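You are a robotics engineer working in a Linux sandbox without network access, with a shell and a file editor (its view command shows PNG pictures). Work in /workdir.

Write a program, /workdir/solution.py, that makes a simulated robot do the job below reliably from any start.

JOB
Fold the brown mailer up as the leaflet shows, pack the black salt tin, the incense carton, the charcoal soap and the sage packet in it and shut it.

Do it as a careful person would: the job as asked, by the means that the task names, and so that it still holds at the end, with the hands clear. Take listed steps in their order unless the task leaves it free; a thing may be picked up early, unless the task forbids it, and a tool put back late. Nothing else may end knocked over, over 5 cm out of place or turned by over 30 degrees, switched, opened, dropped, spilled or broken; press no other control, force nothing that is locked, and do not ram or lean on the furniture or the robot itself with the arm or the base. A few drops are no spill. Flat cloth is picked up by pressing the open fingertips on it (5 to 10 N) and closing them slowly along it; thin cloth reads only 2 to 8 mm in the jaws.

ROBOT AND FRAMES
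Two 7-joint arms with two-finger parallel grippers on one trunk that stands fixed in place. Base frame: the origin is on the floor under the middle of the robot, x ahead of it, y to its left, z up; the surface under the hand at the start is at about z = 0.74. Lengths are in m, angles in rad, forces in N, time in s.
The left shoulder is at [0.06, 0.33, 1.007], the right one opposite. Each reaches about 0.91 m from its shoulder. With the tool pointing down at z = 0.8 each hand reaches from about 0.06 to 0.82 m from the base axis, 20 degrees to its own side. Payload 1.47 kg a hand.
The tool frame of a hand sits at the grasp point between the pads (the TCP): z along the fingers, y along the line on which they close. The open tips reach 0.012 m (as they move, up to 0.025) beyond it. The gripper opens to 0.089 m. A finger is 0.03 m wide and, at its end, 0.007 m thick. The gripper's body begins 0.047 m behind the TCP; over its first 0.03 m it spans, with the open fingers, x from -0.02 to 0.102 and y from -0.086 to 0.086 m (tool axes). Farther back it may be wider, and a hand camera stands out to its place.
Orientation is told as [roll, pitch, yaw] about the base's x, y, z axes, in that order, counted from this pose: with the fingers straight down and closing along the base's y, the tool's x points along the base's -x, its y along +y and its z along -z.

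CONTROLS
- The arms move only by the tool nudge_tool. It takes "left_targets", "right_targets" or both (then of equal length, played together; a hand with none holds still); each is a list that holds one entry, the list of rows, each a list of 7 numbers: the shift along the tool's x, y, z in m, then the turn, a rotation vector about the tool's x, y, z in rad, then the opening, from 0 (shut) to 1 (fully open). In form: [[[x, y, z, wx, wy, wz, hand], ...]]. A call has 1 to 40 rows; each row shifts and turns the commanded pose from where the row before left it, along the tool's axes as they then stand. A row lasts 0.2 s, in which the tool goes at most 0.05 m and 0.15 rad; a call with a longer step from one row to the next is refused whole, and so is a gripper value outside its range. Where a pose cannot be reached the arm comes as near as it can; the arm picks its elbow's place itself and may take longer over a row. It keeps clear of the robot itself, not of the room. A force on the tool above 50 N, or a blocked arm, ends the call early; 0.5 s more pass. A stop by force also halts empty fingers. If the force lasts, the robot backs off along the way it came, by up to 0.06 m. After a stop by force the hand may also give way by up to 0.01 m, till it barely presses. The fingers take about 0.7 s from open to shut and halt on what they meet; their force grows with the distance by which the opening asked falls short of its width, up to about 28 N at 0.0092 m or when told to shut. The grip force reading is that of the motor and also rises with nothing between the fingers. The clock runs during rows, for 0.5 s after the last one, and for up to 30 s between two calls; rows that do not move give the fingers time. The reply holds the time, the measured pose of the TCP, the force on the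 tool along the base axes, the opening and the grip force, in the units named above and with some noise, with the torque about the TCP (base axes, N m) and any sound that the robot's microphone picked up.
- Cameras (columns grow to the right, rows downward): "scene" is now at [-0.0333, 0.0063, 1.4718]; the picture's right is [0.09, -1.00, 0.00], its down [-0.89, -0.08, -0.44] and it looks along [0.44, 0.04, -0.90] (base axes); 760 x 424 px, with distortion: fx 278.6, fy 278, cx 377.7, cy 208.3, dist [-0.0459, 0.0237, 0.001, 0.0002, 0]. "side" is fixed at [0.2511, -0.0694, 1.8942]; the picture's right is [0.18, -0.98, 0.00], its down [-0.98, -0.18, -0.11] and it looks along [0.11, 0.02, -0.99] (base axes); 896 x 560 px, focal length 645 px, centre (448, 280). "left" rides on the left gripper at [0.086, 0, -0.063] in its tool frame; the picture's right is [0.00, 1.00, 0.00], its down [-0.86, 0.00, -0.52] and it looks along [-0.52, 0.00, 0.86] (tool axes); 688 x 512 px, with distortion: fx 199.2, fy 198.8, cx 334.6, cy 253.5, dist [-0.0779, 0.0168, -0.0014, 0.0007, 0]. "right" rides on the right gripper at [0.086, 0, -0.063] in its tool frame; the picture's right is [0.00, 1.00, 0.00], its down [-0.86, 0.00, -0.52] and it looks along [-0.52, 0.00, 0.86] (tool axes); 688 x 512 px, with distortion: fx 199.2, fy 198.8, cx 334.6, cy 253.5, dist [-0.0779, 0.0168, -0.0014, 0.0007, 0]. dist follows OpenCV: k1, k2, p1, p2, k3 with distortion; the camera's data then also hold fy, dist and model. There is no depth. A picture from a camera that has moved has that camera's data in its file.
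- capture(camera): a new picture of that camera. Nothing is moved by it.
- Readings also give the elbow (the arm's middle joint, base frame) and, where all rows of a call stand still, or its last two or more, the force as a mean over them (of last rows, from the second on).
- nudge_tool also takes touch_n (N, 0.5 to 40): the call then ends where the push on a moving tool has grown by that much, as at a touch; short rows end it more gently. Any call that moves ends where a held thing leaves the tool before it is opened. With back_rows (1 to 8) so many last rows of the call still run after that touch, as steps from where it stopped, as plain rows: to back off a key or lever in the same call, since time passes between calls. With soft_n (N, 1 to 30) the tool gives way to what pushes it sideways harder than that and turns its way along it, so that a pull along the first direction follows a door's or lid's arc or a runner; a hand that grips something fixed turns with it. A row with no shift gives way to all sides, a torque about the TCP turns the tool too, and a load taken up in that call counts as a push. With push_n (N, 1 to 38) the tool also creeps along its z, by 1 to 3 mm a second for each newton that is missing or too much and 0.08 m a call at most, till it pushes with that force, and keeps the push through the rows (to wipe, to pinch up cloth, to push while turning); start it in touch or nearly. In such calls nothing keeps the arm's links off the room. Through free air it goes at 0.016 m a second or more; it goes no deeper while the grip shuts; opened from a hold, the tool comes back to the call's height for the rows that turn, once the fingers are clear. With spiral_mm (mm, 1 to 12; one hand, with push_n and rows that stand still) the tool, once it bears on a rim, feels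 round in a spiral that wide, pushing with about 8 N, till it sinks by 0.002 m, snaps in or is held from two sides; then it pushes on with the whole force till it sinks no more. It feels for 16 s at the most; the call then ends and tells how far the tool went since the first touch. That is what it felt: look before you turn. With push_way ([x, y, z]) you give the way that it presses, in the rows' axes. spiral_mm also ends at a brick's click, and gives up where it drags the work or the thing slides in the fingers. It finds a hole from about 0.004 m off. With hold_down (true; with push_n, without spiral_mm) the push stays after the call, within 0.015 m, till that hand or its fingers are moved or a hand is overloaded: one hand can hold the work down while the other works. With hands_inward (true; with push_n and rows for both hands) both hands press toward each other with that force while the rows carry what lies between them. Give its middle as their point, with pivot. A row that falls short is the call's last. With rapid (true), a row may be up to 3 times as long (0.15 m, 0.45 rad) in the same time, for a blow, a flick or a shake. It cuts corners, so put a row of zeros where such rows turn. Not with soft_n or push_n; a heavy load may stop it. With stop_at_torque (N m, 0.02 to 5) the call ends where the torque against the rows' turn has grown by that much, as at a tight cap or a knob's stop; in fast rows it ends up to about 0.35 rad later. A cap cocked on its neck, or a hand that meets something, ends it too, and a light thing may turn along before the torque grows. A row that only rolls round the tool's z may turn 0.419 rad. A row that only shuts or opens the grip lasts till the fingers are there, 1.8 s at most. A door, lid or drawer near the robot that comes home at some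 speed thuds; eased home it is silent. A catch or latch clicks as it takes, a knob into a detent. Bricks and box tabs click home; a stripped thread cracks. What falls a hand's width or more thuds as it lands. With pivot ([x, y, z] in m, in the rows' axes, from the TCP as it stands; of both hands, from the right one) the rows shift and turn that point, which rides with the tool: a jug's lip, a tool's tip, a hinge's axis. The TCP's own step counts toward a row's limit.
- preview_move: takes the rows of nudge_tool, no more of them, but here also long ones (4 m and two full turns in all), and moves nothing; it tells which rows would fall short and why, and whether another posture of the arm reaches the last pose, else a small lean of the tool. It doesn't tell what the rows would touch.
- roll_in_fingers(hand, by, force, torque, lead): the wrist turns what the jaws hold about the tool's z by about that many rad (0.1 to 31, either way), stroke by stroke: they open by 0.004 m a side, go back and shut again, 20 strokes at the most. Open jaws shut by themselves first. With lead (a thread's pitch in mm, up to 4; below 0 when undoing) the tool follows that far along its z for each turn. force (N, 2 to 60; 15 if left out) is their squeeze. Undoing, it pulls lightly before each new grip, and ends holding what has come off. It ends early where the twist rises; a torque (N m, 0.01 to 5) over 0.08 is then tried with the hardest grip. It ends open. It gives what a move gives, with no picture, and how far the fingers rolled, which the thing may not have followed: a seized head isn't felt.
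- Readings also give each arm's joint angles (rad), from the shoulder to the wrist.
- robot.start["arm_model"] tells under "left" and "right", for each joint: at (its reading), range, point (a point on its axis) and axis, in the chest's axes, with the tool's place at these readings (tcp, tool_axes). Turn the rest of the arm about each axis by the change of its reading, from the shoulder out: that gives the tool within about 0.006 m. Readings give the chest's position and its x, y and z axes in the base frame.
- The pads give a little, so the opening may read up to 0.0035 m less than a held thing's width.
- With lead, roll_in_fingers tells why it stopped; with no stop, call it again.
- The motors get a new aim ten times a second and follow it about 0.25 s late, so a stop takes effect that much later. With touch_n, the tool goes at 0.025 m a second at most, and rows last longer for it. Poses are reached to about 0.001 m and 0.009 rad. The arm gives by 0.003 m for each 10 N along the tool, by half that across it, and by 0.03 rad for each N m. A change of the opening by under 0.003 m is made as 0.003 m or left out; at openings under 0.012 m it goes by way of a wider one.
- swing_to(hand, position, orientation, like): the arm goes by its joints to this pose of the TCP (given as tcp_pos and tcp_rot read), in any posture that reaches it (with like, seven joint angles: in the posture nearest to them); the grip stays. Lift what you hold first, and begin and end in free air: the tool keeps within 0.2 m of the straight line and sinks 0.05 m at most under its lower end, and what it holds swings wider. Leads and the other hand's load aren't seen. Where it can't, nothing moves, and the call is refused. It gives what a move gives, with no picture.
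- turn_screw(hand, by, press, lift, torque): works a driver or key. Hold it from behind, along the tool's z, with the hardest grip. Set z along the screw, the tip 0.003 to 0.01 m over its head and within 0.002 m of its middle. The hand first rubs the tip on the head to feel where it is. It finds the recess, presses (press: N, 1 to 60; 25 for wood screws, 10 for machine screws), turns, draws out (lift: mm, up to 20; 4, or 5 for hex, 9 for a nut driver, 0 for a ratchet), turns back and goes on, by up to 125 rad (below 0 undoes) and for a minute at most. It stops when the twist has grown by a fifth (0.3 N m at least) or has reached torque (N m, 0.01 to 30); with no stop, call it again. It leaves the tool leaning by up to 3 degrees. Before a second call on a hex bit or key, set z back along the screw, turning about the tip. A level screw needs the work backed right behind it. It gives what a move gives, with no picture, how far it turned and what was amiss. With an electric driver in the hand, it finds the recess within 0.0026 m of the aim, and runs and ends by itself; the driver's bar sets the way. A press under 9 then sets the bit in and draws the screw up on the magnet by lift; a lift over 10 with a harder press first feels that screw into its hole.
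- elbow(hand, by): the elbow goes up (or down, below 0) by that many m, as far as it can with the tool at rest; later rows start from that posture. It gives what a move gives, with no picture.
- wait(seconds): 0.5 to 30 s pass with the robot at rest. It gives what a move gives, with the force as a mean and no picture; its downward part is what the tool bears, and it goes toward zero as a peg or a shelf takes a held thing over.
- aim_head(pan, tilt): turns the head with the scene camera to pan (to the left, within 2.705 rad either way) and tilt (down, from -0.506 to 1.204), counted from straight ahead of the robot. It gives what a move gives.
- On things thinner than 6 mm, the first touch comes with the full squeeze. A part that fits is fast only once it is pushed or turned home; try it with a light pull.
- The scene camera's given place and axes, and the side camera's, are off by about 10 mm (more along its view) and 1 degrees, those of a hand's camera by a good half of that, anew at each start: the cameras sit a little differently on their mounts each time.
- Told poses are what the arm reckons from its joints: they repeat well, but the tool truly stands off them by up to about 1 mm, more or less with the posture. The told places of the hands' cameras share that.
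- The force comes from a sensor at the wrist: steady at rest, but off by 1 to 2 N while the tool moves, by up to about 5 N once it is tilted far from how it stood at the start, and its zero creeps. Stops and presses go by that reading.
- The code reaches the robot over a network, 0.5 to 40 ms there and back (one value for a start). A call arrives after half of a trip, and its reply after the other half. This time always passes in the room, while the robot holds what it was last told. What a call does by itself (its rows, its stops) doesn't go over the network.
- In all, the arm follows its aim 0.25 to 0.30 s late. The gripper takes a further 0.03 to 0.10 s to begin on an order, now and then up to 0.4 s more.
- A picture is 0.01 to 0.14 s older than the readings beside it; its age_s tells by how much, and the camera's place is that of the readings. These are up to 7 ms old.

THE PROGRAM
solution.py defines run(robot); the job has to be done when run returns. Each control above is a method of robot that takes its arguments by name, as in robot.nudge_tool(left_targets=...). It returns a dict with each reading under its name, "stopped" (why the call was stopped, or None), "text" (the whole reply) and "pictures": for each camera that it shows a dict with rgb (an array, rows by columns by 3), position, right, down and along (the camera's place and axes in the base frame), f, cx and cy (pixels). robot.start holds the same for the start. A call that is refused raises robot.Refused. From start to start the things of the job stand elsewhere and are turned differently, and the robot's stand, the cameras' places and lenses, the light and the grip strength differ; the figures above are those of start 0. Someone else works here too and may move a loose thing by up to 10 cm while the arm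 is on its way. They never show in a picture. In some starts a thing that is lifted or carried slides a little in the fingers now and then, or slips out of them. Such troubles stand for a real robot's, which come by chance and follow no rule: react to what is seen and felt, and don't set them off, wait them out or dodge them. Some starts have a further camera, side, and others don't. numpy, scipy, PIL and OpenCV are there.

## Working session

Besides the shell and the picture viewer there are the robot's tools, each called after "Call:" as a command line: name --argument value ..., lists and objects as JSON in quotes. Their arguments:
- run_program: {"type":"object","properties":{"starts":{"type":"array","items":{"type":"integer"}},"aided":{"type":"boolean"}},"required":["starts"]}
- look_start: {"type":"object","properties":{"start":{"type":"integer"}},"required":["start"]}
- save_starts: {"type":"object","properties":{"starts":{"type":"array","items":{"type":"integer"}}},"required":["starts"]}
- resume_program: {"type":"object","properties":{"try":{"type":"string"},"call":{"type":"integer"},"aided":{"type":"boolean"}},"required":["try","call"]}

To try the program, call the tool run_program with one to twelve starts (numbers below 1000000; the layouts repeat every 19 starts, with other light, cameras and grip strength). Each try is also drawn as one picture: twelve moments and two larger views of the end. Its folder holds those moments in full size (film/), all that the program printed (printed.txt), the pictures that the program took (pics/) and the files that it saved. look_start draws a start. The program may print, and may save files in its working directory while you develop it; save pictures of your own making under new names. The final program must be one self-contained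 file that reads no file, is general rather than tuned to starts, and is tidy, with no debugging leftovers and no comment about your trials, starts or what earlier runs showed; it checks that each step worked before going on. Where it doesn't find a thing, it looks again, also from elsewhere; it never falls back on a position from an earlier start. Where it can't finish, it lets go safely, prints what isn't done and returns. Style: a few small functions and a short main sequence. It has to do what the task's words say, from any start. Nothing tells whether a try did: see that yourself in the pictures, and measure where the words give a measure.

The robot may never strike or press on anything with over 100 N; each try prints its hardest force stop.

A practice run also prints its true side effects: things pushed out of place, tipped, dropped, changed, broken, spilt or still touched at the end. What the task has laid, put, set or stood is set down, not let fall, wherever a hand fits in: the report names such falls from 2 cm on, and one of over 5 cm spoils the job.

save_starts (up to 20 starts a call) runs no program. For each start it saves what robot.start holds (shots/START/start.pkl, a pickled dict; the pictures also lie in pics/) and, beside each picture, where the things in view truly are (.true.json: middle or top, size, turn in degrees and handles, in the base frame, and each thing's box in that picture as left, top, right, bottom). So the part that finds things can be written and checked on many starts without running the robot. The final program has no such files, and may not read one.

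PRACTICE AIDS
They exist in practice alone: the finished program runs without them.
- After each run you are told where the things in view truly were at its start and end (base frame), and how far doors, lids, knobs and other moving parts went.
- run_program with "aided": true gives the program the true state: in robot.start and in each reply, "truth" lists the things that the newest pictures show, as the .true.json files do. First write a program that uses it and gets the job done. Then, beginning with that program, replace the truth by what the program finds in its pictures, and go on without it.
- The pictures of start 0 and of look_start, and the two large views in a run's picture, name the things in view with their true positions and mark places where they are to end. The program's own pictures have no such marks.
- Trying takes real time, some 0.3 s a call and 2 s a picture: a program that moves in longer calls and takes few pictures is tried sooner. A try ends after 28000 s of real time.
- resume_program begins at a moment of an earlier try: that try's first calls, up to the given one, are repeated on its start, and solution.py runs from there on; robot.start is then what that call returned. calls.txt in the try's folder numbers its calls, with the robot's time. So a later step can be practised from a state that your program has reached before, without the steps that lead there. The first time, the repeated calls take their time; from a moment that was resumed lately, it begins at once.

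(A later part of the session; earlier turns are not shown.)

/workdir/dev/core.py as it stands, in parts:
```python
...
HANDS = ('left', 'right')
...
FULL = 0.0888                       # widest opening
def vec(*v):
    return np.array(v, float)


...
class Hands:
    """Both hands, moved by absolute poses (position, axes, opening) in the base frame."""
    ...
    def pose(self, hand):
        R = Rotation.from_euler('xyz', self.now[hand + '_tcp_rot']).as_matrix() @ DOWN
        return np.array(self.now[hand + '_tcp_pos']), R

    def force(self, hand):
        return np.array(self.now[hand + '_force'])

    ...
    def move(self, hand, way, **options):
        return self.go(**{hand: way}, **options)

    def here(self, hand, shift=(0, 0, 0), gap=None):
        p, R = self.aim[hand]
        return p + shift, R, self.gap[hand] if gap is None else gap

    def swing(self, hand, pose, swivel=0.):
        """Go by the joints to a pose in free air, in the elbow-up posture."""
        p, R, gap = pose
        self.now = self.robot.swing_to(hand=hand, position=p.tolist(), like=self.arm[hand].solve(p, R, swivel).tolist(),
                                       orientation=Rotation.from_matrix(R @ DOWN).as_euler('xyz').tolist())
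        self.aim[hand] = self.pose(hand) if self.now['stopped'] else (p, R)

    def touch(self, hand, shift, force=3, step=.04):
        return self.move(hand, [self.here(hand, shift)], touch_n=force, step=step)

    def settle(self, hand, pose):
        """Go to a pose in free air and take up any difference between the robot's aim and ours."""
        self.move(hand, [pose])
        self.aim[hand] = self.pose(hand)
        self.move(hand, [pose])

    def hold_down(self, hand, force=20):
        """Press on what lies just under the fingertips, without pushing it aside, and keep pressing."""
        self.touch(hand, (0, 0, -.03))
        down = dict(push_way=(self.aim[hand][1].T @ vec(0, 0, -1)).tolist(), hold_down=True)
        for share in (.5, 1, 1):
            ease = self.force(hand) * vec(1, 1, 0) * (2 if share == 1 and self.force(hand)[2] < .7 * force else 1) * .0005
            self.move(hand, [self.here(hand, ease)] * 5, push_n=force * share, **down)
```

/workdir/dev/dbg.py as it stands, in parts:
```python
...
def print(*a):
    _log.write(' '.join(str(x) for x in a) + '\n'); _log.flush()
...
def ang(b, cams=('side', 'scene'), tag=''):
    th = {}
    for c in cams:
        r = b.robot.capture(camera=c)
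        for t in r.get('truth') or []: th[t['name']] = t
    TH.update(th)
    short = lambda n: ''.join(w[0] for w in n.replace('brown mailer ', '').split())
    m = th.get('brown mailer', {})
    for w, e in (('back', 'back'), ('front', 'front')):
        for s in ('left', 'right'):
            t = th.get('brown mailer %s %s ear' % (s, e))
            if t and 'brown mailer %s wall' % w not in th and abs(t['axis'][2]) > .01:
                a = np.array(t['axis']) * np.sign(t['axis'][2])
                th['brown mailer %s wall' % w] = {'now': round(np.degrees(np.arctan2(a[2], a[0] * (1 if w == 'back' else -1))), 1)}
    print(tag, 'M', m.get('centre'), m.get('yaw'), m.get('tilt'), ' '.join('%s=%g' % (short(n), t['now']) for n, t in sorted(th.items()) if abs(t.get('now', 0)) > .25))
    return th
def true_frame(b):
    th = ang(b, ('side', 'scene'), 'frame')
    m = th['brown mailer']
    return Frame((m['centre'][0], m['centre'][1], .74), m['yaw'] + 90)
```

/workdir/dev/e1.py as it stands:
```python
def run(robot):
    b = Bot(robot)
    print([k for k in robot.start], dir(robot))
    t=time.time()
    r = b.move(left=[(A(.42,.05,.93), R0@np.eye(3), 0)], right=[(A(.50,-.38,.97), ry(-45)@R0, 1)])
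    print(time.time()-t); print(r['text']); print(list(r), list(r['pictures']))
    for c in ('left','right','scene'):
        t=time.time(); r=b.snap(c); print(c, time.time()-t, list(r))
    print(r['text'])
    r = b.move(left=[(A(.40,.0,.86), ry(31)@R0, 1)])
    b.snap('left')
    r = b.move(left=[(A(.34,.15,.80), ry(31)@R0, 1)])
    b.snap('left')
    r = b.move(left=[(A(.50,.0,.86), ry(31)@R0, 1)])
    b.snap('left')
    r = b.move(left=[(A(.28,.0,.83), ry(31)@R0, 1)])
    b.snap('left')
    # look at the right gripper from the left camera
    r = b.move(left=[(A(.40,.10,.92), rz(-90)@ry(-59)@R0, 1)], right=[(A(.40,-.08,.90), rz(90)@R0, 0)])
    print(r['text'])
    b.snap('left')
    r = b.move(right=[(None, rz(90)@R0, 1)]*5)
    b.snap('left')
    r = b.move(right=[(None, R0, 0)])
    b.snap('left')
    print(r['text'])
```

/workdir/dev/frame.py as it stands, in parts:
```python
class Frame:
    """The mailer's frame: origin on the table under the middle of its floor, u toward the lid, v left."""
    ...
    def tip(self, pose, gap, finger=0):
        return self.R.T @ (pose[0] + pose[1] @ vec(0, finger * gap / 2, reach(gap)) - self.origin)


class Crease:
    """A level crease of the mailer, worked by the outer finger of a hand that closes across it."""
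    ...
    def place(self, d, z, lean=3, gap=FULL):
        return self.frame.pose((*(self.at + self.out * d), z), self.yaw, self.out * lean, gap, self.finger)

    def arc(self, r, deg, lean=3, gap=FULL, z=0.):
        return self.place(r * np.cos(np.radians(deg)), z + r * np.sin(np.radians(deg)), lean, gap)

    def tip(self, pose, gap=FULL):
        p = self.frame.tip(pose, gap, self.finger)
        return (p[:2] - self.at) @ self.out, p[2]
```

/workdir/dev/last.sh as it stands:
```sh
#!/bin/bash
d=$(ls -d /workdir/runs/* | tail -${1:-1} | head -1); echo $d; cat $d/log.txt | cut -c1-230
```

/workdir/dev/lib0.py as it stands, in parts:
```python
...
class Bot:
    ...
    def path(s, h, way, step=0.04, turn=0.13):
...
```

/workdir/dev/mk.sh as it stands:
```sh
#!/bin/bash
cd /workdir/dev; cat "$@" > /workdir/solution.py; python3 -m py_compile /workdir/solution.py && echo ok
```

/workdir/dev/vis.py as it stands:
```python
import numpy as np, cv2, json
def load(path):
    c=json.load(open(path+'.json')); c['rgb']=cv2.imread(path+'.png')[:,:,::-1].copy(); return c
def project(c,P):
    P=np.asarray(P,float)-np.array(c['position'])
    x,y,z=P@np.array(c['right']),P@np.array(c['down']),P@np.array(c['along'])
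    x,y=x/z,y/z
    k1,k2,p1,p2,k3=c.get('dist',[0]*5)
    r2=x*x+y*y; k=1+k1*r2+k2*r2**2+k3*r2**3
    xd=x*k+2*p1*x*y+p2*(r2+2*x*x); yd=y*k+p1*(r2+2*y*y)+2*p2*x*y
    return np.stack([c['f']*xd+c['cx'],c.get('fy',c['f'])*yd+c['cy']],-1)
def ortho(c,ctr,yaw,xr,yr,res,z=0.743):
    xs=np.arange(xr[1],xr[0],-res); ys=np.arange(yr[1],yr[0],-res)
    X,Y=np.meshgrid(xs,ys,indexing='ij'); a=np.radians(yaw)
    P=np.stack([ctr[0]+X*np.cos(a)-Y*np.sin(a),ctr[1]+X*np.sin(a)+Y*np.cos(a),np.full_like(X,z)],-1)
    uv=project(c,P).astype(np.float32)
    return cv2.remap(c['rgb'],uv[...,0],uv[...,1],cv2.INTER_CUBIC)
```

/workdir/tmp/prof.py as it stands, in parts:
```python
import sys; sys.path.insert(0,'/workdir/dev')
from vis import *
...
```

View /workdir/tmp/a.png

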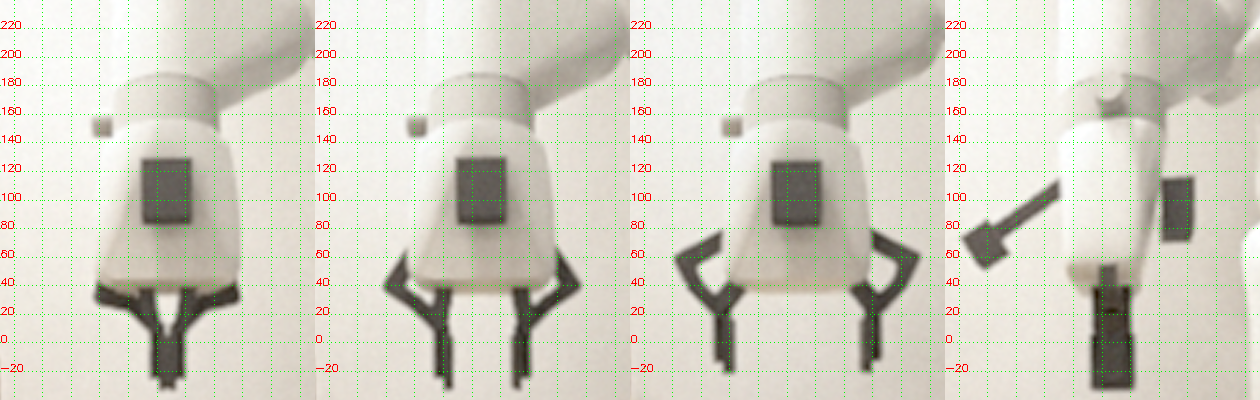

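```bash
cd /workdir
cat > tmp/lay.py <<'EOF'
import sys,glob,pickle; sys.path.insert(0,'/workdir/dev')
from vis import *
tiles=[]
for s in range(19):
    th={}
    for f in glob.glob('/workdir/shots/%d/pics/*.true.json'%s):
        for t in json.load(open(f))['things']: th[t['name']]=t
    st=pickle.load(open('/workdir/shots/%d/start.pkl'%s,'rb'))
    cam='side' if 'side' in st['pictures'] else 'scene'
    c=st['pictures'][cam]; res=.0045
    im=ortho(c,(0,0),0,(.1,.95),(-.72,.72),res,.74)[:,:,::-1].copy()
    px=lambda p:(int((.72-p[1])/res),int((.95-p[0])/res))
    for n,t in th.items():
        if 'centre' in t and 'size' in t and n!='brown mailer':
            a=np.radians(t['yaw']); R=np.array([[np.cos(a),-np.sin(a)],[np.sin(a),np.cos(a)]])
            q=[px(np.array(t['centre'][:2])+R@(np.array(k)*t['size'][:2])/2) for k in((1,1),(1,-1),(-1,-1),(-1,1))]
            cv2.polylines(im,[np.array(q)],True,(0,0,255),1)
    for x in (.2,.4,.6,.8): im[px((x,0))[1],::6]=(0,255,0)
    im[::6,px((0,0))[0]]=(0,255,0)
    cv2.putText(im,'%d %s'%(s,cam),(2,12),0,.45,(255,0,0),1); tiles.append(im)
    m=th.get('brown mailer',{}); l=th.get('leaflet',{})
    print(s,cam,m.get('centre'),m.get('yaw'),'leaf',l.get('centre'),l.get('yaw'),l.get('size'))
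tiles.append(tiles[0]*0)
cv2.imwrite('/workdir/tmp/a.jpg',np.vstack([np.hstack(tiles[i:i+4]) for i in range(0,20,4)]),[1,88])
EOF
python3 tmp/lay.py
```

```text
0 side [0.389, -0.002, 0.741] -90.0 leaf [0.595, -0.393, 0.873] -77.0 [0.42, 0.193, 0.265]
1 side [0.419, -0.018, 0.741] -98.0 leaf [0.716, -0.421, 0.873] -91.0 [0.42, 0.193, 0.265]
2 side [0.323, -0.059, 0.741] -67.0 leaf None None None
3 side [0.382, -0.084, 0.741] -64.0 leaf None None None
4 side [0.477, -0.071, 0.741] -116.0 leaf None None None
5 side [0.346, 0.075, 0.741] -97.0 leaf [0.645, -0.318, 0.873] -90.0 [0.42, 0.193, 0.265]
6 side [0.342, -0.034, 0.741] -105.0 leaf None None None
7 side [0.43, 0.035, 0.741] -96.0 leaf None None None
8 side [0.32, -0.033, 0.741] -76.0 leaf [0.585, -0.427, 0.873] -92.0 [0.42, 0.193, 0.265]
9 side [0.398, 0.009, 0.741] -92.0 leaf [0.625, -0.392, 0.873] -91.0 [0.42, 0.193, 0.265]
10 side [0.411, -0.191, 0.741] 27.0 leaf None None None
11 side [0.463, -0.044, 0.741] -111.0 leaf None None None
12 side [0.409, -0.048, 0.741] -106.0 leaf None None None
13 side [0.391, 0.102, 0.741] -104.0 leaf None None None
14 side [0.483, 0.144, 0.741] -168.0 leaf None None None
15 side [0.456, 0.096, 0.741] -114.0 leaf None None None
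16 side [0.579, 0.186, 0.741] -160.0 leaf None None None
17 side [0.406, 0.063, 0.741] -88.0 leaf None None None
18 side [0.451, -0.02, 0.741] 9.0 leaf None None None
```

View /workdir/tmp/a.jpg

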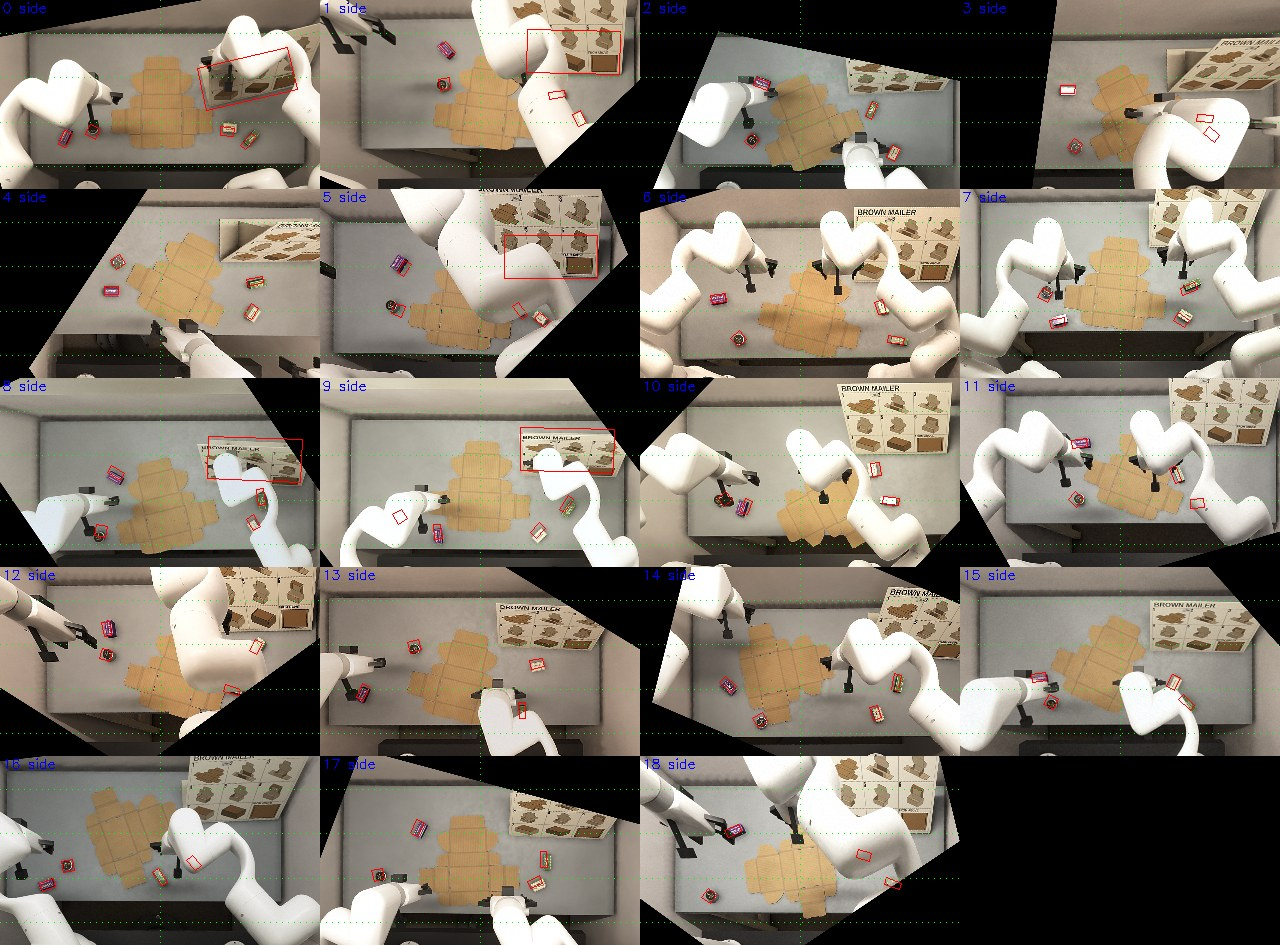

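```bash
cd /workdir; cat > dev/fold.py <<'EOF'


OUT = {'left': -90, 'right': 90}    # yaw at which a hand closes along u with its camera outward


def hold(b, hand, M, u, v, yaw, lean=(0, 0), gap=0., force=28, over=.05):
    at = lambda z: M.pose((u, v, z), yaw, lean, gap)
    b.move(hand, [at(over)])
    b.settle(hand, at(.025))
    b.move(hand, [at(.012)])
    b.hold_down(hand, force)


def rise(b, hand, by=.05):
    b.move(hand, [b.here(hand, (0, 0, by))])
    b.aim[hand] = b.pose(hand)


def pry(b, hand, c, length, top, push, gap=.04):
    """Press a pad on the edge of a flat flap and lift it by friction; True if it held."""
    lean = np.degrees(.0042 / gap)
    b.move(hand, [c.place(length + .01, .04, lean, gap)])
    b.settle(hand, c.place(length + .01, .008, lean, gap))
    b.touch(hand, (0, 0, -.02))
    z = c.tip(b.pose(hand), gap)[1]
    out, r, dz = c.frame.R @ np.r_[c.out, 0], length, 0
    for _ in range(8):
        b.move(hand, [c.place(r, z + dz, lean, gap)] * 3, step=.004)
        F, h = b.force(hand), c.tip(b.pose(hand), gap)[1] - z
        print('load', F, c.tip(b.pose(hand), gap))
        if abs(push - F @ out) < .15 * push and h < .0004:
            break
        r -= np.clip(push - F @ out, -5, 5) * .0007
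        dz -= h if h > .0002 else -.0003 * max(0, F[2] - 1)
    for t in np.linspace(0, top, 7)[1:]:
        b.move(hand, [c.arc(r, t, lean, gap, z + dz)] * 3, step=.004)
        along = out * np.cos(np.radians(t)) + vec(0, 0, np.sin(np.radians(t)))
        N = b.force(hand) @ along
        ang(b, (hand,), 't %.1f N %.1f F %s' % (t, N, b.force(hand)))
        if N < .25 * push:
            break
        r -= np.clip(push - N, -2, 2) * .0007
    b.move(hand, [c.arc(r + .002, t * .6, lean, gap, z + dz), c.arc(length + .012, t / 3, lean, gap, z)], step=.005)
    ang(b, (hand,), 'free')
    return N >= .25 * push


def sweep(c, table, first, last, gap=FULL, z=.001):
    """Poses along a table of (angle, radius, lean) about a crease."""
    a, r, lean = np.array(table).T
    return [c.arc(np.interp(t, a, r), t, np.interp(t, a, lean), gap, z) for t in np.linspace(first, last, int(abs(last - first) / 5) + 1)]


def front_wall(b, M):
    hold(b, 'left', M, .018, .04, -90, (20, 0)); st(b, 'left'); M = true_frame(b)
    pry(b, 'right', Crease(M, (-.0563, .03), (-1, 0), 90), .0632, 40, 9); st(b, 'left')
    M = true_frame(b)
    c = Crease(M, (-.0563, -.05), (-1, 0), 90)
    b.move('right', [c.place(.08, .02, 30)]); b.settle('right', c.place(.075, .005, 30))
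    table = [(0, .055, 30), (20, .054, 30), (45, .048, 30), (70, .045, 30), (160, .045, 10)]
    last = 0
    for t in (0, 20, 45, 70, 100, 130, 140, 150, 160):
        b.move('right', sweep(c, table, last, t, z=.004) + sweep(c, table, t, t, z=.004) * 5, step=.01); st(b, 'right'); ang(b, ('right', 'left'), t); last = t
        if t > 135:
            last = 60
            b.move('right', sweep(c, table, t, last, z=.004), step=.01); ang(b, ('right', 'left'), 'free')
    b.move('right', [b.here('right', (0, 0, .07))])


def back_wall(b, M):
    rise(b, 'left')
    hold(b, 'left', M, .15, .02, -90, (-15, 0)); st(b, 'left'); M = true_frame(b)
    b.move('right', [M.pose((-.05, -.14, .11), 90, (0, 0), .04), M.pose((.27, -.12, .11), 90, (0, 0), .04)])
    pry(b, 'right', Crease(M, (.229, -.01), (1, 0), 90), .056, 32, 9); st(b, 'left')
    rise(b, 'left')
    b.move('left', [M.pose((.15, .19, .05), -90, (0, 8), .05)])
    hold(b, 'left', M, 0, .19, -90, (0, 8), .05); M = true_frame(b)
    c = Crease(M, (.0563, .03), (1, 0), 90)
    b.move('right', [c.place(.24, .03, 8)]); b.settle('right', c.place(.24, .002, 8))
    table = [(0, .224, 8), (10, .222, 12), (30, .218, 15), (50, .213, 15), (80, .201, 12), (110, .199, 0), (180, .199, 0)]
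    b.move('right', sweep(c, table, 0, 0), step=.005)
    b.move('right', sweep(c, table, 0, 150) + sweep(c, table, 150, 150) * 15, step=.02); ang(b, ('right', 'left', 'side'), 'top')
    b.move('right', sweep(c, table, 150, 72), step=.02); ang(b, ('right', 'left', 'side'), 'free')
    rise(b, 'right', .06)
EOF
cat > dev/e11.py <<'EOF'
def run(robot):
    b = Hands(robot); M = Frame((.389, -.002, .74), 0)
    b.swing('left', M.pose((0, .2, .2), -90, (0, 10), FULL))
    b.swing('right', M.pose((-.1, -.15, .2), 90, (0, 0), FULL))
    M = true_frame(b)
    front_wall(b, M)
    back_wall(b, true_frame(b))
EOF
dev/mk.sh core.py dbg.py frame.py fold.py e11.py
```

```text
ok
```

Call:
run_program --starts '[0]' --aided true

```text
start 0: the program ran to its end; ended at 158 s after 133 calls; force stops 0; side effects: order box left inner is still touched; picture: runs/021_start0/film.png
truly, at the start (base frame, m): brown mailer middle [0.389, -0.002, 0.741], turned -90.0 degrees; black salt tin middle [0.355, 0.302, 0.749], turned -117.0 degrees; brown mailer inside top [0.393, -0.002, 0.743], turned -90.0 degrees; incense carton middle [0.323, 0.426, 0.749], turned -26.0 degrees; charcoal soap middle [0.357, -0.302, 0.749], turned -95.0 degrees; sage packet middle [0.313, -0.397, 0.749], turned 138.0 degrees; leaflet middle [0.595, -0.393, 0.873], turned -77.0 degrees; brown mailer right lid wing middle [0.563, -0.107, 0.741], turned to 0.0 degrees (shut 90.0, open 0.0); brown mailer right back ear middle [0.475, -0.117, 0.741], turned to 0.0 degrees (shut 90.0, open 0.0); brown mailer right inner wall middle [0.389, -0.196, 0.741], turned to 0.0 degrees (shut 90.0, open 0.0); brown mailer right wall top middle [0.389, -0.162, 0.741], turned to 0.0 degrees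 (shut 90.0, open 0.0); brown mailer left inner wall middle [0.389, 0.192, 0.741], turned to 0.0 degrees (shut 90.0, open 0.0); brown mailer left wall top middle [0.389, 0.158, 0.741], turned to 0.0 degrees (shut 90.0, open 0.0); brown mailer left outer wall middle [0.389, 0.123, 0.741], turned to -0.0 degrees (shut 90.0, open 0.0); brown mailer right outer wall middle [0.389, -0.127, 0.741], turned to -0.0 degrees (shut 90.0, open 0.0); brown mailer left back ear middle [0.475, 0.113, 0.741], turned to 0.0 degrees (shut 90.0, open 0.0)
truly, at the end (base frame, m): brown mailer middle [0.387, 0.0, 0.742], turned -89.0 degrees; black salt tin middle [0.355, 0.302, 0.749], turned -117.0 degrees; brown mailer inside top [0.391, 0.0, 0.743], turned -89.0 degrees; incense carton middle [0.323, 0.426, 0.749], turned -26.0 degrees; charcoal soap middle [0.357, -0.302, 0.749], turned -95.0 degrees; sage packet middle [0.313, -0.397, 0.749], turned 138.0 degrees; brown mailer left inner wall middle [0.385, 0.194, 0.741], turned to 0.1 degrees (shut 90.0, open 0.0); brown mailer left wall top middle [0.385, 0.16, 0.741], turned to -0.1 degrees (shut 90.0, open 0.0); brown mailer left outer wall middle [0.386, 0.125, 0.741], turned to -0.0 degrees (shut 90.0, open 0.0); brown mailer left front ear middle [0.318, 0.113, 0.771], turned to -22.7 degrees (shut 90.0, open 0.0); brown mailer left back ear middle [0.472, 0.116, 0.742], turned to 0.1 degrees (shut 90.0, open 0.0); brown mailer left lid wing middle [0.56, 0.107, 0.742], turned to 0.1 degrees (shut 90.0, open 0.0); brown mailer front wall middle [0.328, 0.0, 0.773], turned to 86.2 degrees (shut 90.0, open 0.0); brown mailer back wall middle [0.475, 0.001, 0.742], turned to -0.0 degrees (shut 90.0, open 0.0); brown mailer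 lid middle [0.561, 0.002, 0.741], turned to 0.0 degrees (shut 90.0, open 0.0); brown mailer right back ear middle [0.474, -0.114, 0.742], turned to 0.0 degrees (shut 90.0, open 0.0)
truly, parts that move: brown mailer right lid wing turns from 90 (shut) to 0 (open) degrees: 0 at the start, 0 to 0.1 on the way, 0.1 at the end; brown mailer right back ear turns from 90 (shut) to 0 (open) degrees: 0 at the start, 0 to 0 on the way, 0 at the end; brown mailer right inner wall turns from 90 (shut) to 0 (open) degrees: 0 at the start, 0 to 0 on the way, 0 at the end; brown mailer right wall top turns from 90 (shut) to 0 (open) degrees: 0 at the start, 0 to 0 on the way, -0 at the end; brown mailer left inner wall turns from 90 (shut) to 0 (open) degrees: 0 at the start, 0 to 0.1 on the way, 0.1 at the end; brown mailer left wall top turns from 90 (shut) to 0 (open) degrees: 0 at the start, -0.1 to 0 on the way, -0.1 at the end; brown mailer left outer wall turns from 90 (shut) to 0 (open) degrees: -0 at the start, -0 to -0 on the way, -0 at the end; brown mailer right outer wall turns from 90 (shut) to 0 (open) degrees: -0 at the start, -0 to -0 on the way, 0 at the end
```

```bash
cd /workdir; dev/last.sh
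```

```text
/workdir/runs/021_start0
frame M [0.389, -0.002, 0.741] -90.0 0 
 l [0.415  0.0385 0.7655] err [0. 0. 0.] F [-1.4, 0.2, 29.3] op 0.0 ely 0.246 j7 2.084
frame M [0.389, -0.002, 0.741] -90.0 0 
load [ 0.6 -0.4  1.2] (np.float64(0.06274790497188155), np.float64(0.0007812387416882283))
load [-3.3 -1.1  1.5] (np.float64(0.062203224519626524), np.float64(0.0009853098054946052))
load [-8.2 -0.4  3.1] (np.float64(0.06170634001969584), np.float64(0.0009551309826980603))
t 6.7 N 7.6 F [-7.8  1.1 -1. ] M [0.389, -0.002, 0.741] -90.0 0 fw=4
t 13.3 N 7.9 F [-8.5  0.  -1.6] M [0.39, -0.002, 0.741] -90.0 0 fw=8.9
t 20.0 N 9.4 F [-10.5  -0.2  -1.4] M [0.39, -0.002, 0.741] -90.0 0 fw=14.5
t 26.7 N 8.3 F [-9.7 -0.1 -0.8] M [0.39, -0.002, 0.741] -90.0 0 fw=20.8
t 33.3 N 10.2 F [-11.5  -1.8   1.1] M [0.39, -0.002, 0.741] -90.0 0 fw=26.4
t 40.0 N 9.3 F [-10.6  -0.2   1.9] M [0.391, -0.002, 0.741] -90.0 0 fw=32.6
free M [0.391, -0.002, 0.741] -90.0 0 fw=12.5
 l [0.4164 0.0384 0.7658] err [ 1.4 -0.1  0.3] F [-0.2, -0.1, 28.2] op 0.0 ely 0.246 j7 2.084
frame M [0.391, -0.002, 0.741] -90.0 0 fw=12.5
 r [ 0.3115 -0.0525  0.7758] err [-0.6 -0.5 -0.9] F [-2.6, -1.7, 0.3] op 0.0888 ely -0.1919 j7 2.471
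0 M [0.391, -0.002, 0.741] -90.0 0 fw=12.6
 r [ 0.3163 -0.0524  0.7945] err [-0.1 -0.4 -0.7] F [-2.0, -1.6, -2.2] op 0.0888 ely -0.206 j7 2.436
20 M [0.391, -0.002, 0.741] -90.0 0 fw=28.6
 r [ 0.3321 -0.0519  0.8107] err [-1.1  0.1  0.1] F [-4.8, -0.8, -0.2] op 0.0888 ely -0.2109 j7 2.379
45 M [0.391, -0.002, 0.741] -90.0 0 fw=49.9
 r [ 0.3507 -0.0517  0.8196] err [-1.   0.3  0.6] F [-4.4, -0.3, -0.1] op 0.0888 ely -0.2071 j7 2.335
70 M [0.391, -0.002, 0.741] -90.0 0 fw=71.5
 r [ 0.3778 -0.0519  0.8179] err [-0.7  0.1  0.9] F [-2.8, 0.7, -1.3] op 0.0888 ely -0.211 j7 2.265
100 M [0.391, -0.002, 0.741] -90.0 0 fw=99.4
 r [ 0.4027 -0.0515  0.8041] err [0.  0.5 1.3] F [-1.4, 0.2, 3.0] op 0.0888 ely -0.2059 j7 2.15
130 M [0.391, -0.002, 0.741] -90.0 0 fw=128
 r [ 0.4088 -0.0514  0.7977] err [-0.3  0.6  2. ] F [-2.4, -0.3, 4.4] op 0.0892 ely -0.2021 j7 2.091
140 M [0.391, -0.002, 0.741] -90.0 0 fw=136.4 lfe=-3.5 rfe=-3.5
free M [0.391, -0.002, 0.741] -90.0 0 fw=75 lfe=-1.2 rfe=-1.2
 r [ 0.4136 -0.0516  0.7907] err [-0.9  0.4  3. ] F [-5.9, -1.5, 8.4] op 0.0892 ely -0.1999 j7 2.04
150 M [0.391, -0.002, 0.741] -90.0 0 fw=143.5 lfe=-18.9 rfe=-18.9
free M [0.391, -0.002, 0.741] -90.0 0 fw=81 lfe=-5.6 rfe=-5.6
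 r [ 0.4183 -0.0517  0.7827] err [-0.3  0.3  3.7] F [-6.0, -2.6, 10.7] op 0.0892 ely -0.1958 j7 2.0
160 M [0.391, -0.002, 0.741] -90.0 0 fw=152.5 lfe=-48.4 rfe=-48.4
free M [0.391, -0.002, 0.741] -90.0 0 fw=86.4 lfe=-22.8 rfe=-22.8
frame M [0.391, -0.002, 0.741] -90.0 0 fw=86.4 lfe=-22.8 rfe=-22.8
 l [0.5346 0.0172 0.7657] err [0. 0. 0.] F [0.6, 0.6, 27.8] op 0.0 ely 0.2141 j7 2.505
frame M [0.391, -0.002, 0.742] -90.0 0 fw=86.3 rfe=-22.8
load [ 0.1  0.  -0.2] (np.float64(0.05784903780402115), np.float64(0.019473364787768954))
load [-1.1 -0.3  1.4] (np.float64(0.054749037804021156), np.float64(0.003273364787768851))
load [1.1 0.2 1.9] (np.float64(0.05139965461783777), np.float64(0.0033099139311557613))
load [ 1.3 -0.1  1.7] (np.float64(0.04827445537324801), np.float64(0.003191626705276729))
load [0.3 0.7 1.3] (np.float64(0.0437741931893014), np.float64(0.0035917785555671378))
load [ 1.1 -0.5  1.5] (np.float64(0.04087453712393571), np.float64(0.003291626705276718))
load [0.8 0.5 1.6] (np.float64(0.037274355348106386), np.float64(0.003291626705276718))
load [1.1 0.4 1.2] (np.float64(0.033974355348106416), np.float64(0.003291626705276718))
t 5.3 N -0.0 F [ 0.   0.1 -0.1] M [0.391, -0.002, 0.742] -90.0 0 fw=86.3
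free M [0.391, -0.002, 0.742] -90.0 0 fw=86.3
 l [0.5346 0.0172 0.7657] err [0. 0. 0.] F [0.7, 0.5, 27.7] op 0.0 ely 0.2141 j7 2.505
frame M [0.387, 0.0, 0.742] -89.0 0 fw=86.2 lfe=-22.7
top M [0.387, 0.0, 0.742] -89.0 0 fw=86.2 lfe=-22.7 rfe=-22.7
free M [0.387, 0.0, 0.742] -89.0 0 fw=86.2 lfe=-22.7
```

```bash
cd /workdir; cat >> dev/dbg.py <<'EOF'
class Loud:
    def __init__(self, robot):
        self.robot, self.start, self.n = robot, robot.start, 0
    def __getattr__(self, name):
        def call(**k):
            self.n += 1
            r = getattr(self.robot, name)(**k)
            if name != 'capture' and 'chest axes' in r['text']:
                for e in r['text'].split('chest axes')[1].split('\n')[1:]:
                    if not e.startswith(('head pan', 'stops so')) and 'changed by as much' not in e: print('  #%d %s: %s' % (self.n, name[:5], e[:260]))
            return r
        return call
EOF
sed -i 's/r\[h+._joint angles.\]\[6\], \*extra)/r[h+"_joint angles"][6])/' dev/dbg.py
grep -n "s nudge\|swing" runs/021_start0/calls.txt | sed -n 50,75p | tr '\n' ';'
cat > dev/e12.py <<'EOF'
def run(robot):
    b = Hands(Loud(robot))
    back_wall(b, true_frame(b))
EOF
dev/mk.sh core.py dbg.py frame.py fold.py e12.py; cat runs/021_start0/calls.txt | sed -n 72,100p | tr '\n' ';'
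```

```text
91:91 105.0 s nudge_tool;92:92 106.6 s nudge_tool;93:93 107.4 s nudge_tool;94:94 108.2 s nudge_tool;95:95 109.5 s nudge_tool;96:96 111.5 s nudge_tool;97:97 114.3 s nudge_tool;98:98 115.5 s nudge_tool;99:99 116.6 s nudge_tool;100:100 117.8 s nudge_tool;101:101 119.0 s nudge_tool;102:102 120.1 s nudge_tool;103:103 121.3 s nudge_tool;104:104 122.7 s nudge_tool;106:106 125.4 s nudge_tool;108:108 126.6 s nudge_tool;109:109 128.3 s nudge_tool;110:110 129.7 s nudge_tool;111:111 130.4 s nudge_tool;112:112 131.2 s nudge_tool;113:113 132.0 s nudge_tool;114:114 133.2 s nudge_tool;115:115 134.7 s nudge_tool;116:116 136.3 s nudge_tool;117:117 137.9 s nudge_tool;120:120 139.2 s nudge_tool;ok
72 84.8 s capture;73 84.9 s capture;74 89.7 s nudge_tool;75 89.7 s capture;76 89.7 s capture;77 90.7 s nudge_tool;78 90.7 s capture;79 90.7 s capture;80 91.7 s nudge_tool;81 93.3 s nudge_tool;82 94.0 s nudge_tool;83 94.8 s nudge_tool;84 95.6 s nudge_tool;85 96.8 s nudge_tool;86 98.4 s nudge_tool;87 100.0 s nudge_tool;88 101.6 s nudge_tool;89 101.6 s capture;90 101.6 s capture;91 105.0 s nudge_tool;92 106.6 s nudge_tool;93 107.4 s nudge_tool;94 108.2 s nudge_tool;95 109.5 s nudge_tool;96 111.5 s nudge_tool;97 114.3 s nudge_tool;98 115.5 s nudge_tool;99 116.6 s nudge_tool;100 117.8 s nudge_tool;
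```

Call:
resume_program --try "021_start0" --call 77 --aided true

```text
start 0: the program ran to its end; ended at 160 s after 60 calls; force stops 0; side effects: order box left inner is still touched; picture: runs/022_start0/film.png
truly, at the start (base frame, m): brown mailer middle [0.389, -0.002, 0.741], turned -90.0 degrees; black salt tin middle [0.355, 0.302, 0.749], turned -117.0 degrees; brown mailer inside top [0.393, -0.002, 0.743], turned -90.0 degrees; incense carton middle [0.323, 0.426, 0.749], turned -26.0 degrees; charcoal soap middle [0.357, -0.302, 0.749], turned -95.0 degrees; sage packet middle [0.313, -0.397, 0.749], turned 138.0 degrees; leaflet middle [0.595, -0.393, 0.873], turned -77.0 degrees; brown mailer right lid wing middle [0.563, -0.107, 0.741], turned to 0.0 degrees (shut 90.0, open 0.0); brown mailer right back ear middle [0.475, -0.117, 0.741], turned to 0.0 degrees (shut 90.0, open 0.0); brown mailer right inner wall middle [0.389, -0.196, 0.741], turned to 0.0 degrees (shut 90.0, open 0.0); brown mailer right wall top middle [0.389, -0.162, 0.741], turned to 0.0 degrees (shut 90.0, open 0.0); brown mailer left inner wall middle [0.389, 0.192, 0.741], turned to 0.0 degrees (shut 90.0, open 0.0); brown mailer left wall top middle [0.389, 0.158, 0.741], turned to 0.0 degrees (shut 90.0, open 0.0); brown mailer left outer wall middle [0.389, 0.123, 0.741], turned to -0.0 degrees (shut 90.0, open 0.0); brown mailer right outer wall middle [0.389, -0.127, 0.741], turned to -0.0 degrees (shut 90.0, open 0.0); brown mailer left back ear middle [0.475, 0.113, 0.741], turned to 0.0 degrees (shut 90.0, open 0.0)
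truly, at the end (base frame, m): brown mailer middle [0.388, -0.001, 0.742], turned -89.0 degrees; black salt tin middle [0.355, 0.302, 0.749], turned -117.0 degrees; brown mailer inside top [0.392, 0.0, 0.743], turned -89.0 degrees; incense carton middle [0.323, 0.426, 0.749], turned -26.0 degrees; charcoal soap middle [0.357, -0.302, 0.749], turned -95.0 degrees; sage packet middle [0.313, -0.397, 0.749], turned 138.0 degrees; brown mailer left inner wall middle [0.386, 0.194, 0.741], turned to 0.1 degrees (shut 90.0, open 0.0); brown mailer left wall top middle [0.386, 0.159, 0.741], turned to -0.1 degrees (shut 90.0, open 0.0); brown mailer left outer wall middle [0.386, 0.124, 0.741], turned to -0.0 degrees (shut 90.0, open 0.0); brown mailer left front ear middle [0.318, 0.112, 0.771], turned to -22.7 degrees (shut 90.0, open 0.0); brown mailer left back ear middle [0.473, 0.115, 0.742], turned to 0.1 degrees (shut 90.0, open 0.0); brown mailer left lid wing middle [0.561, 0.106, 0.742], turned to 0.1 degrees (shut 90.0, open 0.0); brown mailer front wall middle [0.329, -0.001, 0.773], turned to 86.2 degrees (shut 90.0, open 0.0); brown mailer back wall middle [0.476, 0.0, 0.742], turned to -0.0 degrees (shut 90.0, open 0.0); brown mailer lid middle [0.562, 0.001, 0.741], turned to 0.0 degrees (shut 90.0, open 0.0); brown mailer right back ear middle [0.475, -0.115, 0.742], turned to 0.0 degrees (shut 90.0, open 0.0)
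truly, parts that move: brown mailer right lid wing turns from 90 (shut) to 0 (open) degrees: 0 at the start, 0 to 0.1 on the way, 0.1 at the end; brown mailer right back ear turns from 90 (shut) to 0 (open) degrees: 0 at the start, 0 to 0 on the way, 0 at the end; brown mailer right inner wall turns from 90 (shut) to 0 (open) degrees: 0 at the start, 0 to 0 on the way, 0 at the end; brown mailer right wall top turns from 90 (shut) to 0 (open) degrees: 0 at the start, 0 to 0 on the way, -0 at the end; brown mailer left inner wall turns from 90 (shut) to 0 (open) degrees: 0 at the start, 0 to 0.1 on the way, 0.1 at the end; brown mailer left wall top turns from 90 (shut) to 0 (open) degrees: 0 at the start, -0.1 to 0 on the way, -0.1 at the end; brown mailer left outer wall turns from 90 (shut) to 0 (open) degrees: -0 at the start, -0 to -0 on the way, -0 at the end; brown mailer right outer wall turns from 90 (shut) to 0 (open) degrees: -0 at the start, -0 to -0 on the way, 0 at the end
```

```bash
cd /workdir; d=$(ls -d runs/* | tail -1); head -20 $d/log.txt
```

```text
frame M [0.391, -0.002, 0.741] -90.0 0 fw=86.4 lfe=-22.8 rfe=-22.8
 l [0.5358 0.0172 0.7657] err [0. 0. 0.] F [0.4, -0.1, 28.7] op 0.0 ely 0.2149 j7 2.491
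frame M [0.392, -0.003, 0.742] -90.0 0 fw=86.3 rfe=-22.8
load [-0.1 -0.1 -0.1] (np.float64(0.05559508960354728), np.float64(0.015892090562374173))
load [1.2 0.3 2.2] (np.float64(0.05262240347539923), np.float64(0.003382384628863977))
load [2.3 0.  3.5] (np.float64(0.05019857453335316), np.float64(0.0032368662246383684))
load [3.  0.5 5. ] (np.float64(0.04767467272854972), np.float64(0.002891626705276762))
load [ 3.8 -0.2  6.1] (np.float64(0.04472517668037898), np.float64(0.0028282264471187757))
load [4.5 0.5 6.6] (np.float64(0.04207594930255007), np.float64(0.0030650786865081825))
load [4.9 0.4 7.1] (np.float64(0.03900117477268003), np.float64(0.003083466852417227))
load [5.6 0.3 8.5] (np.float64(0.03720177031597002), np.float64(0.0029571834970335553))
t 5.3 N 5.2 F [ 4.6 -0.2  6.5] M [0.392, -0.003, 0.742] -90.0 0 fw=86.3
t 10.7 N 3.6 F [2.9 0.4 4.2] M [0.392, -0.003, 0.742] -90.0 0 fw=86.3
t 16.0 N 1.7 F [1.2 0.2 2.1] M [0.392, -0.003, 0.742] -90.0 0 fw=86.3
free M [0.392, -0.003, 0.742] -90.0 0 fw=86.3
 l [0.5358 0.0172 0.7656] err [ 0.   0.  -0.1] F [0.5, -0.2, 28.7] op 0.0 ely 0.2149 j7 2.489
frame M [0.388, -0.001, 0.742] -89.0 0 fw=86.2 lfe=-22.7
top M [0.388, -0.001, 0.742] -89.0 0 fw=86.2 lfe=-22.7 rfe=-22.7
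free M [0.388, -0.001, 0.742] -89.0 0 fw=86.2 lfe=-22.7
```

```bash
cd /workdir; cat >> dev/dbg.py <<'EOF'
_go = Hands.go
def _loud_go(self, *a, **k):
    r = _go(self, *a, **k)
    for h in HANDS:
        if k.get(h):
            e = 1000 * (self.pose(h)[0] - self.aim[h][0])
            if np.abs(e).max() > 6 and np.abs(self.force(h)).max() < 3: print('  SHORT', h, self.pose(h)[0], np.round(e, 1), self.now[h + '_joint angles'], self.now['stopped'])
    return r
Hands.go = _loud_go
EOF
cat > dev/e12.py <<'EOF'
def run(robot):
    b = Hands(Loud(robot)); M = true_frame(b)
    c = Crease(M, (.229, -.01), (1, 0), 90); length = .056; lean = 6; gap = .04; hand = 'right'
    b.move('right', [M.pose((-.05, -.14, .11), 90, (0, 0), .04), M.pose((.27, -.12, .11), 90, (0, 0), .04)]); st(b, hand)
    b.move(hand, [c.place(length + .01, .04, lean, gap)]); st(b, hand)
    b.settle(hand, c.place(length + .01, .008, lean, gap)); st(b, hand)
    b.touch(hand, (0, 0, -.02)); st(b, hand); print(b.now['text'])
EOF
dev/mk.sh core.py dbg.py frame.py fold.py e12.py
```

```text
ok
```

Call:
resume_program --try "021_start0" --call 88 --aided true

```text
start 0: the program ran to its end; ended at 111 s after 7 calls; force stops 0; side effects: order box lid is still touched; picture: runs/023_start0/film.png
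truly, at the start (base frame, m): brown mailer middle [0.389, -0.002, 0.741], turned -90.0 degrees; black salt tin middle [0.355, 0.302, 0.749], turned -117.0 degrees; brown mailer inside top [0.393, -0.002, 0.743], turned -90.0 degrees; incense carton middle [0.323, 0.426, 0.749], turned -26.0 degrees; charcoal soap middle [0.357, -0.302, 0.749], turned -95.0 degrees; sage packet middle [0.313, -0.397, 0.749], turned 138.0 degrees; leaflet middle [0.595, -0.393, 0.873], turned -77.0 degrees; brown mailer right lid wing middle [0.563, -0.107, 0.741], turned to 0.0 degrees (shut 90.0, open 0.0); brown mailer right back ear middle [0.475, -0.117, 0.741], turned to 0.0 degrees (shut 90.0, open 0.0); brown mailer right inner wall middle [0.389, -0.196, 0.741], turned to 0.0 degrees (shut 90.0, open 0.0); brown mailer right wall top middle [0.389, -0.162, 0.741], turned to 0.0 degrees (shut 90.0, open 0.0); brown mailer left inner wall middle [0.389, 0.192, 0.741], turned to 0.0 degrees (shut 90.0, open 0.0); brown mailer left wall top middle [0.389, 0.158, 0.741], turned to 0.0 degrees (shut 90.0, open 0.0); brown mailer left outer wall middle [0.389, 0.123, 0.741], turned to -0.0 degrees (shut 90.0, open 0.0); brown mailer right outer wall middle [0.389, -0.127, 0.741], turned to -0.0 degrees (shut 90.0, open 0.0); brown mailer left back ear middle [0.475, 0.113, 0.741], turned to 0.0 degrees (shut 90.0, open 0.0)
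truly, at the end (base frame, m): brown mailer middle [0.391, -0.002, 0.742], turned -90.0 degrees; black salt tin middle [0.355, 0.302, 0.749], turned -117.0 degrees; brown mailer inside top [0.395, -0.002, 0.743], turned -90.0 degrees; incense carton middle [0.323, 0.426, 0.749], turned -26.0 degrees; charcoal soap middle [0.357, -0.302, 0.749], turned -95.0 degrees; sage packet middle [0.313, -0.397, 0.749], turned 138.0 degrees; brown mailer lid middle [0.565, -0.001, 0.741], turned to 0.0 degrees (shut 90.0, open 0.0); brown mailer tuck flap middle [0.648, -0.001, 0.741], turned to 0.0 degrees (shut 90.0, open 0.0); brown mailer back wall middle [0.479, -0.002, 0.741], turned to -0.0 degrees (shut 90.0, open 0.0); brown mailer left lid wing middle [0.565, 0.104, 0.742], turned to 0.1 degrees (shut 90.0, open 0.0); brown mailer left back ear middle [0.477, 0.113, 0.742], turned to 0.1 degrees (shut 90.0, open 0.0); brown mailer right lid wing middle [0.566, -0.106, 0.742], turned to 0.0 degrees (shut 90.0, open 0.0); brown mailer right back ear middle [0.478, -0.117, 0.742], turned to 0.0 degrees (shut 90.0, open 0.0); brown mailer left outer wall middle [0.39, 0.123, 0.742], turned to 0.0 degrees (shut 90.0, open 0.0); brown mailer left wall top middle [0.39, 0.158, 0.742], turned to -0.0 degrees (shut 90.0, open 0.0); brown mailer front wall middle [0.332, -0.002, 0.773], turned to 86.3 degrees (shut 90.0, open 0.0)
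truly, parts that move: brown mailer right lid wing turns from 90 (shut) to 0 (open) degrees: 0 at the start, 0 to 0 on the way, 0 at the end; brown mailer right back ear turns from 90 (shut) to 0 (open) degrees: 0 at the start, 0 to 0 on the way, 0 at the end; brown mailer right inner wall turns from 90 (shut) to 0 (open) degrees: 0 at the start, 0 to 0 on the way, 0 at the end; brown mailer right wall top turns from 90 (shut) to 0 (open) degrees: 0 at the start, 0 to 0 on the way, 0 at the end; brown mailer left inner wall turns from 90 (shut) to 0 (open) degrees: 0 at the start, 0 to 0 on the way, -0 at the end; brown mailer left wall top turns from 90 (shut) to 0 (open) degrees: 0 at the start, 0 to 0 on the way, -0 at the end; brown mailer left outer wall turns from 90 (shut) to 0 (open) degrees: -0 at the start, -0 to -0 on the way, 0 at the end; brown mailer right outer wall turns from 90 (shut) to 0 (open) degrees: -0 at the start, -0 to -0 on the way, 0 at the end
```

```bash
cd /workdir; d=$(ls -d runs/* | tail -1); head -40 $d/log.txt
```

```text
frame M [0.391, -0.002, 0.742] -90.0 0 fw=86.3 rfe=-22.8
 r [ 0.6619 -0.1222  0.8736] err [ 0.9 -0.2 -0.4] F [-0.7, 0.0, 1.0] op 0.0396 ely -0.3429 j7 2.232
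  SHORT right [ 0.6672 -0.0382  0.8215] [ -1.4 -26.2  15.6] [3.06, -1.459, -1.567, 0.927, -1.421, 1.693, 2.424] None
 r [ 0.6672 -0.0382  0.8215] err [ -1.4 -26.2  15.6] F [0.2, 0.1, -0.4] op 0.0396 ely -0.301 j7 2.424
  SHORT right [ 0.6677 -0.0375  0.7894] [ -0.9 -25.5  15.5] [3.054, -1.503, -1.593, 0.944, -1.438, 1.644, 2.426] None
  SHORT right [ 0.6684 -0.0364  0.7875] [ -0.2 -24.4  13.6] [3.06, -1.504, -1.597, 0.934, -1.438, 1.642, 2.424] None
 r [ 0.6684 -0.0364  0.7875] err [ -0.2 -24.4  13.6] F [-0.1, -0.1, -0.3] op 0.0396 ely -0.3008 j7 2.424
  SHORT right [ 0.6682 -0.036   0.7676] [ -0.4 -24.   13.7] [3.058, -1.531, -1.613, 0.942, -1.45, 1.611, 2.426] None
 r [ 0.6682 -0.036   0.7676] err [ -0.4 -24.   13.7] F [0.0, 0.0, -0.1] op 0.0396 ely -0.3021 j7 2.426
time: 111.0
left_tcp_pos: [0.5347, 0.0173, 0.7655]
left_tcp_rot: [0.293, -0.012, -1.571]
left_force: [0.6, 0.4, 27.8]
left_still pressing with: 28
left_ft_torque: [0.27, -0.15, 0.0]
left_opening: 0.0
left_gripper_force: 22.4
left_joint angles: [0.682, 0.517, -0.087, 2.065, -0.353, 0.333, 2.505]
left_elbow: [0.2101, 0.2139, 1.2359]
right_tcp_pos: [0.6682, -0.036, 0.7676]
right_tcp_rot: [0.08, -0.003, 1.575]
right_force: [0.0, 0.0, -0.1]
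right_ft_torque: [0.0, 0.01, 0.01]
right_opening: 0.0396
right_gripper_force: 0.0
right_joint angles: [3.058, -1.531, -1.613, 0.942, -1.45, 1.611, 2.426]
right_elbow: [0.3561, -0.3021, 1.016]
right joints allow a turn about the tool's z of: [0.524, -5.411]
chest position: [-0.0005, -0.0, 1.007]
chest axes: [[1.0, 0.0, 0.0005], [0.0, 1.0, 0.0], [-0.0005, 0.0, 1.0]]
head pan, tilt: [0.093, 1.112]
```

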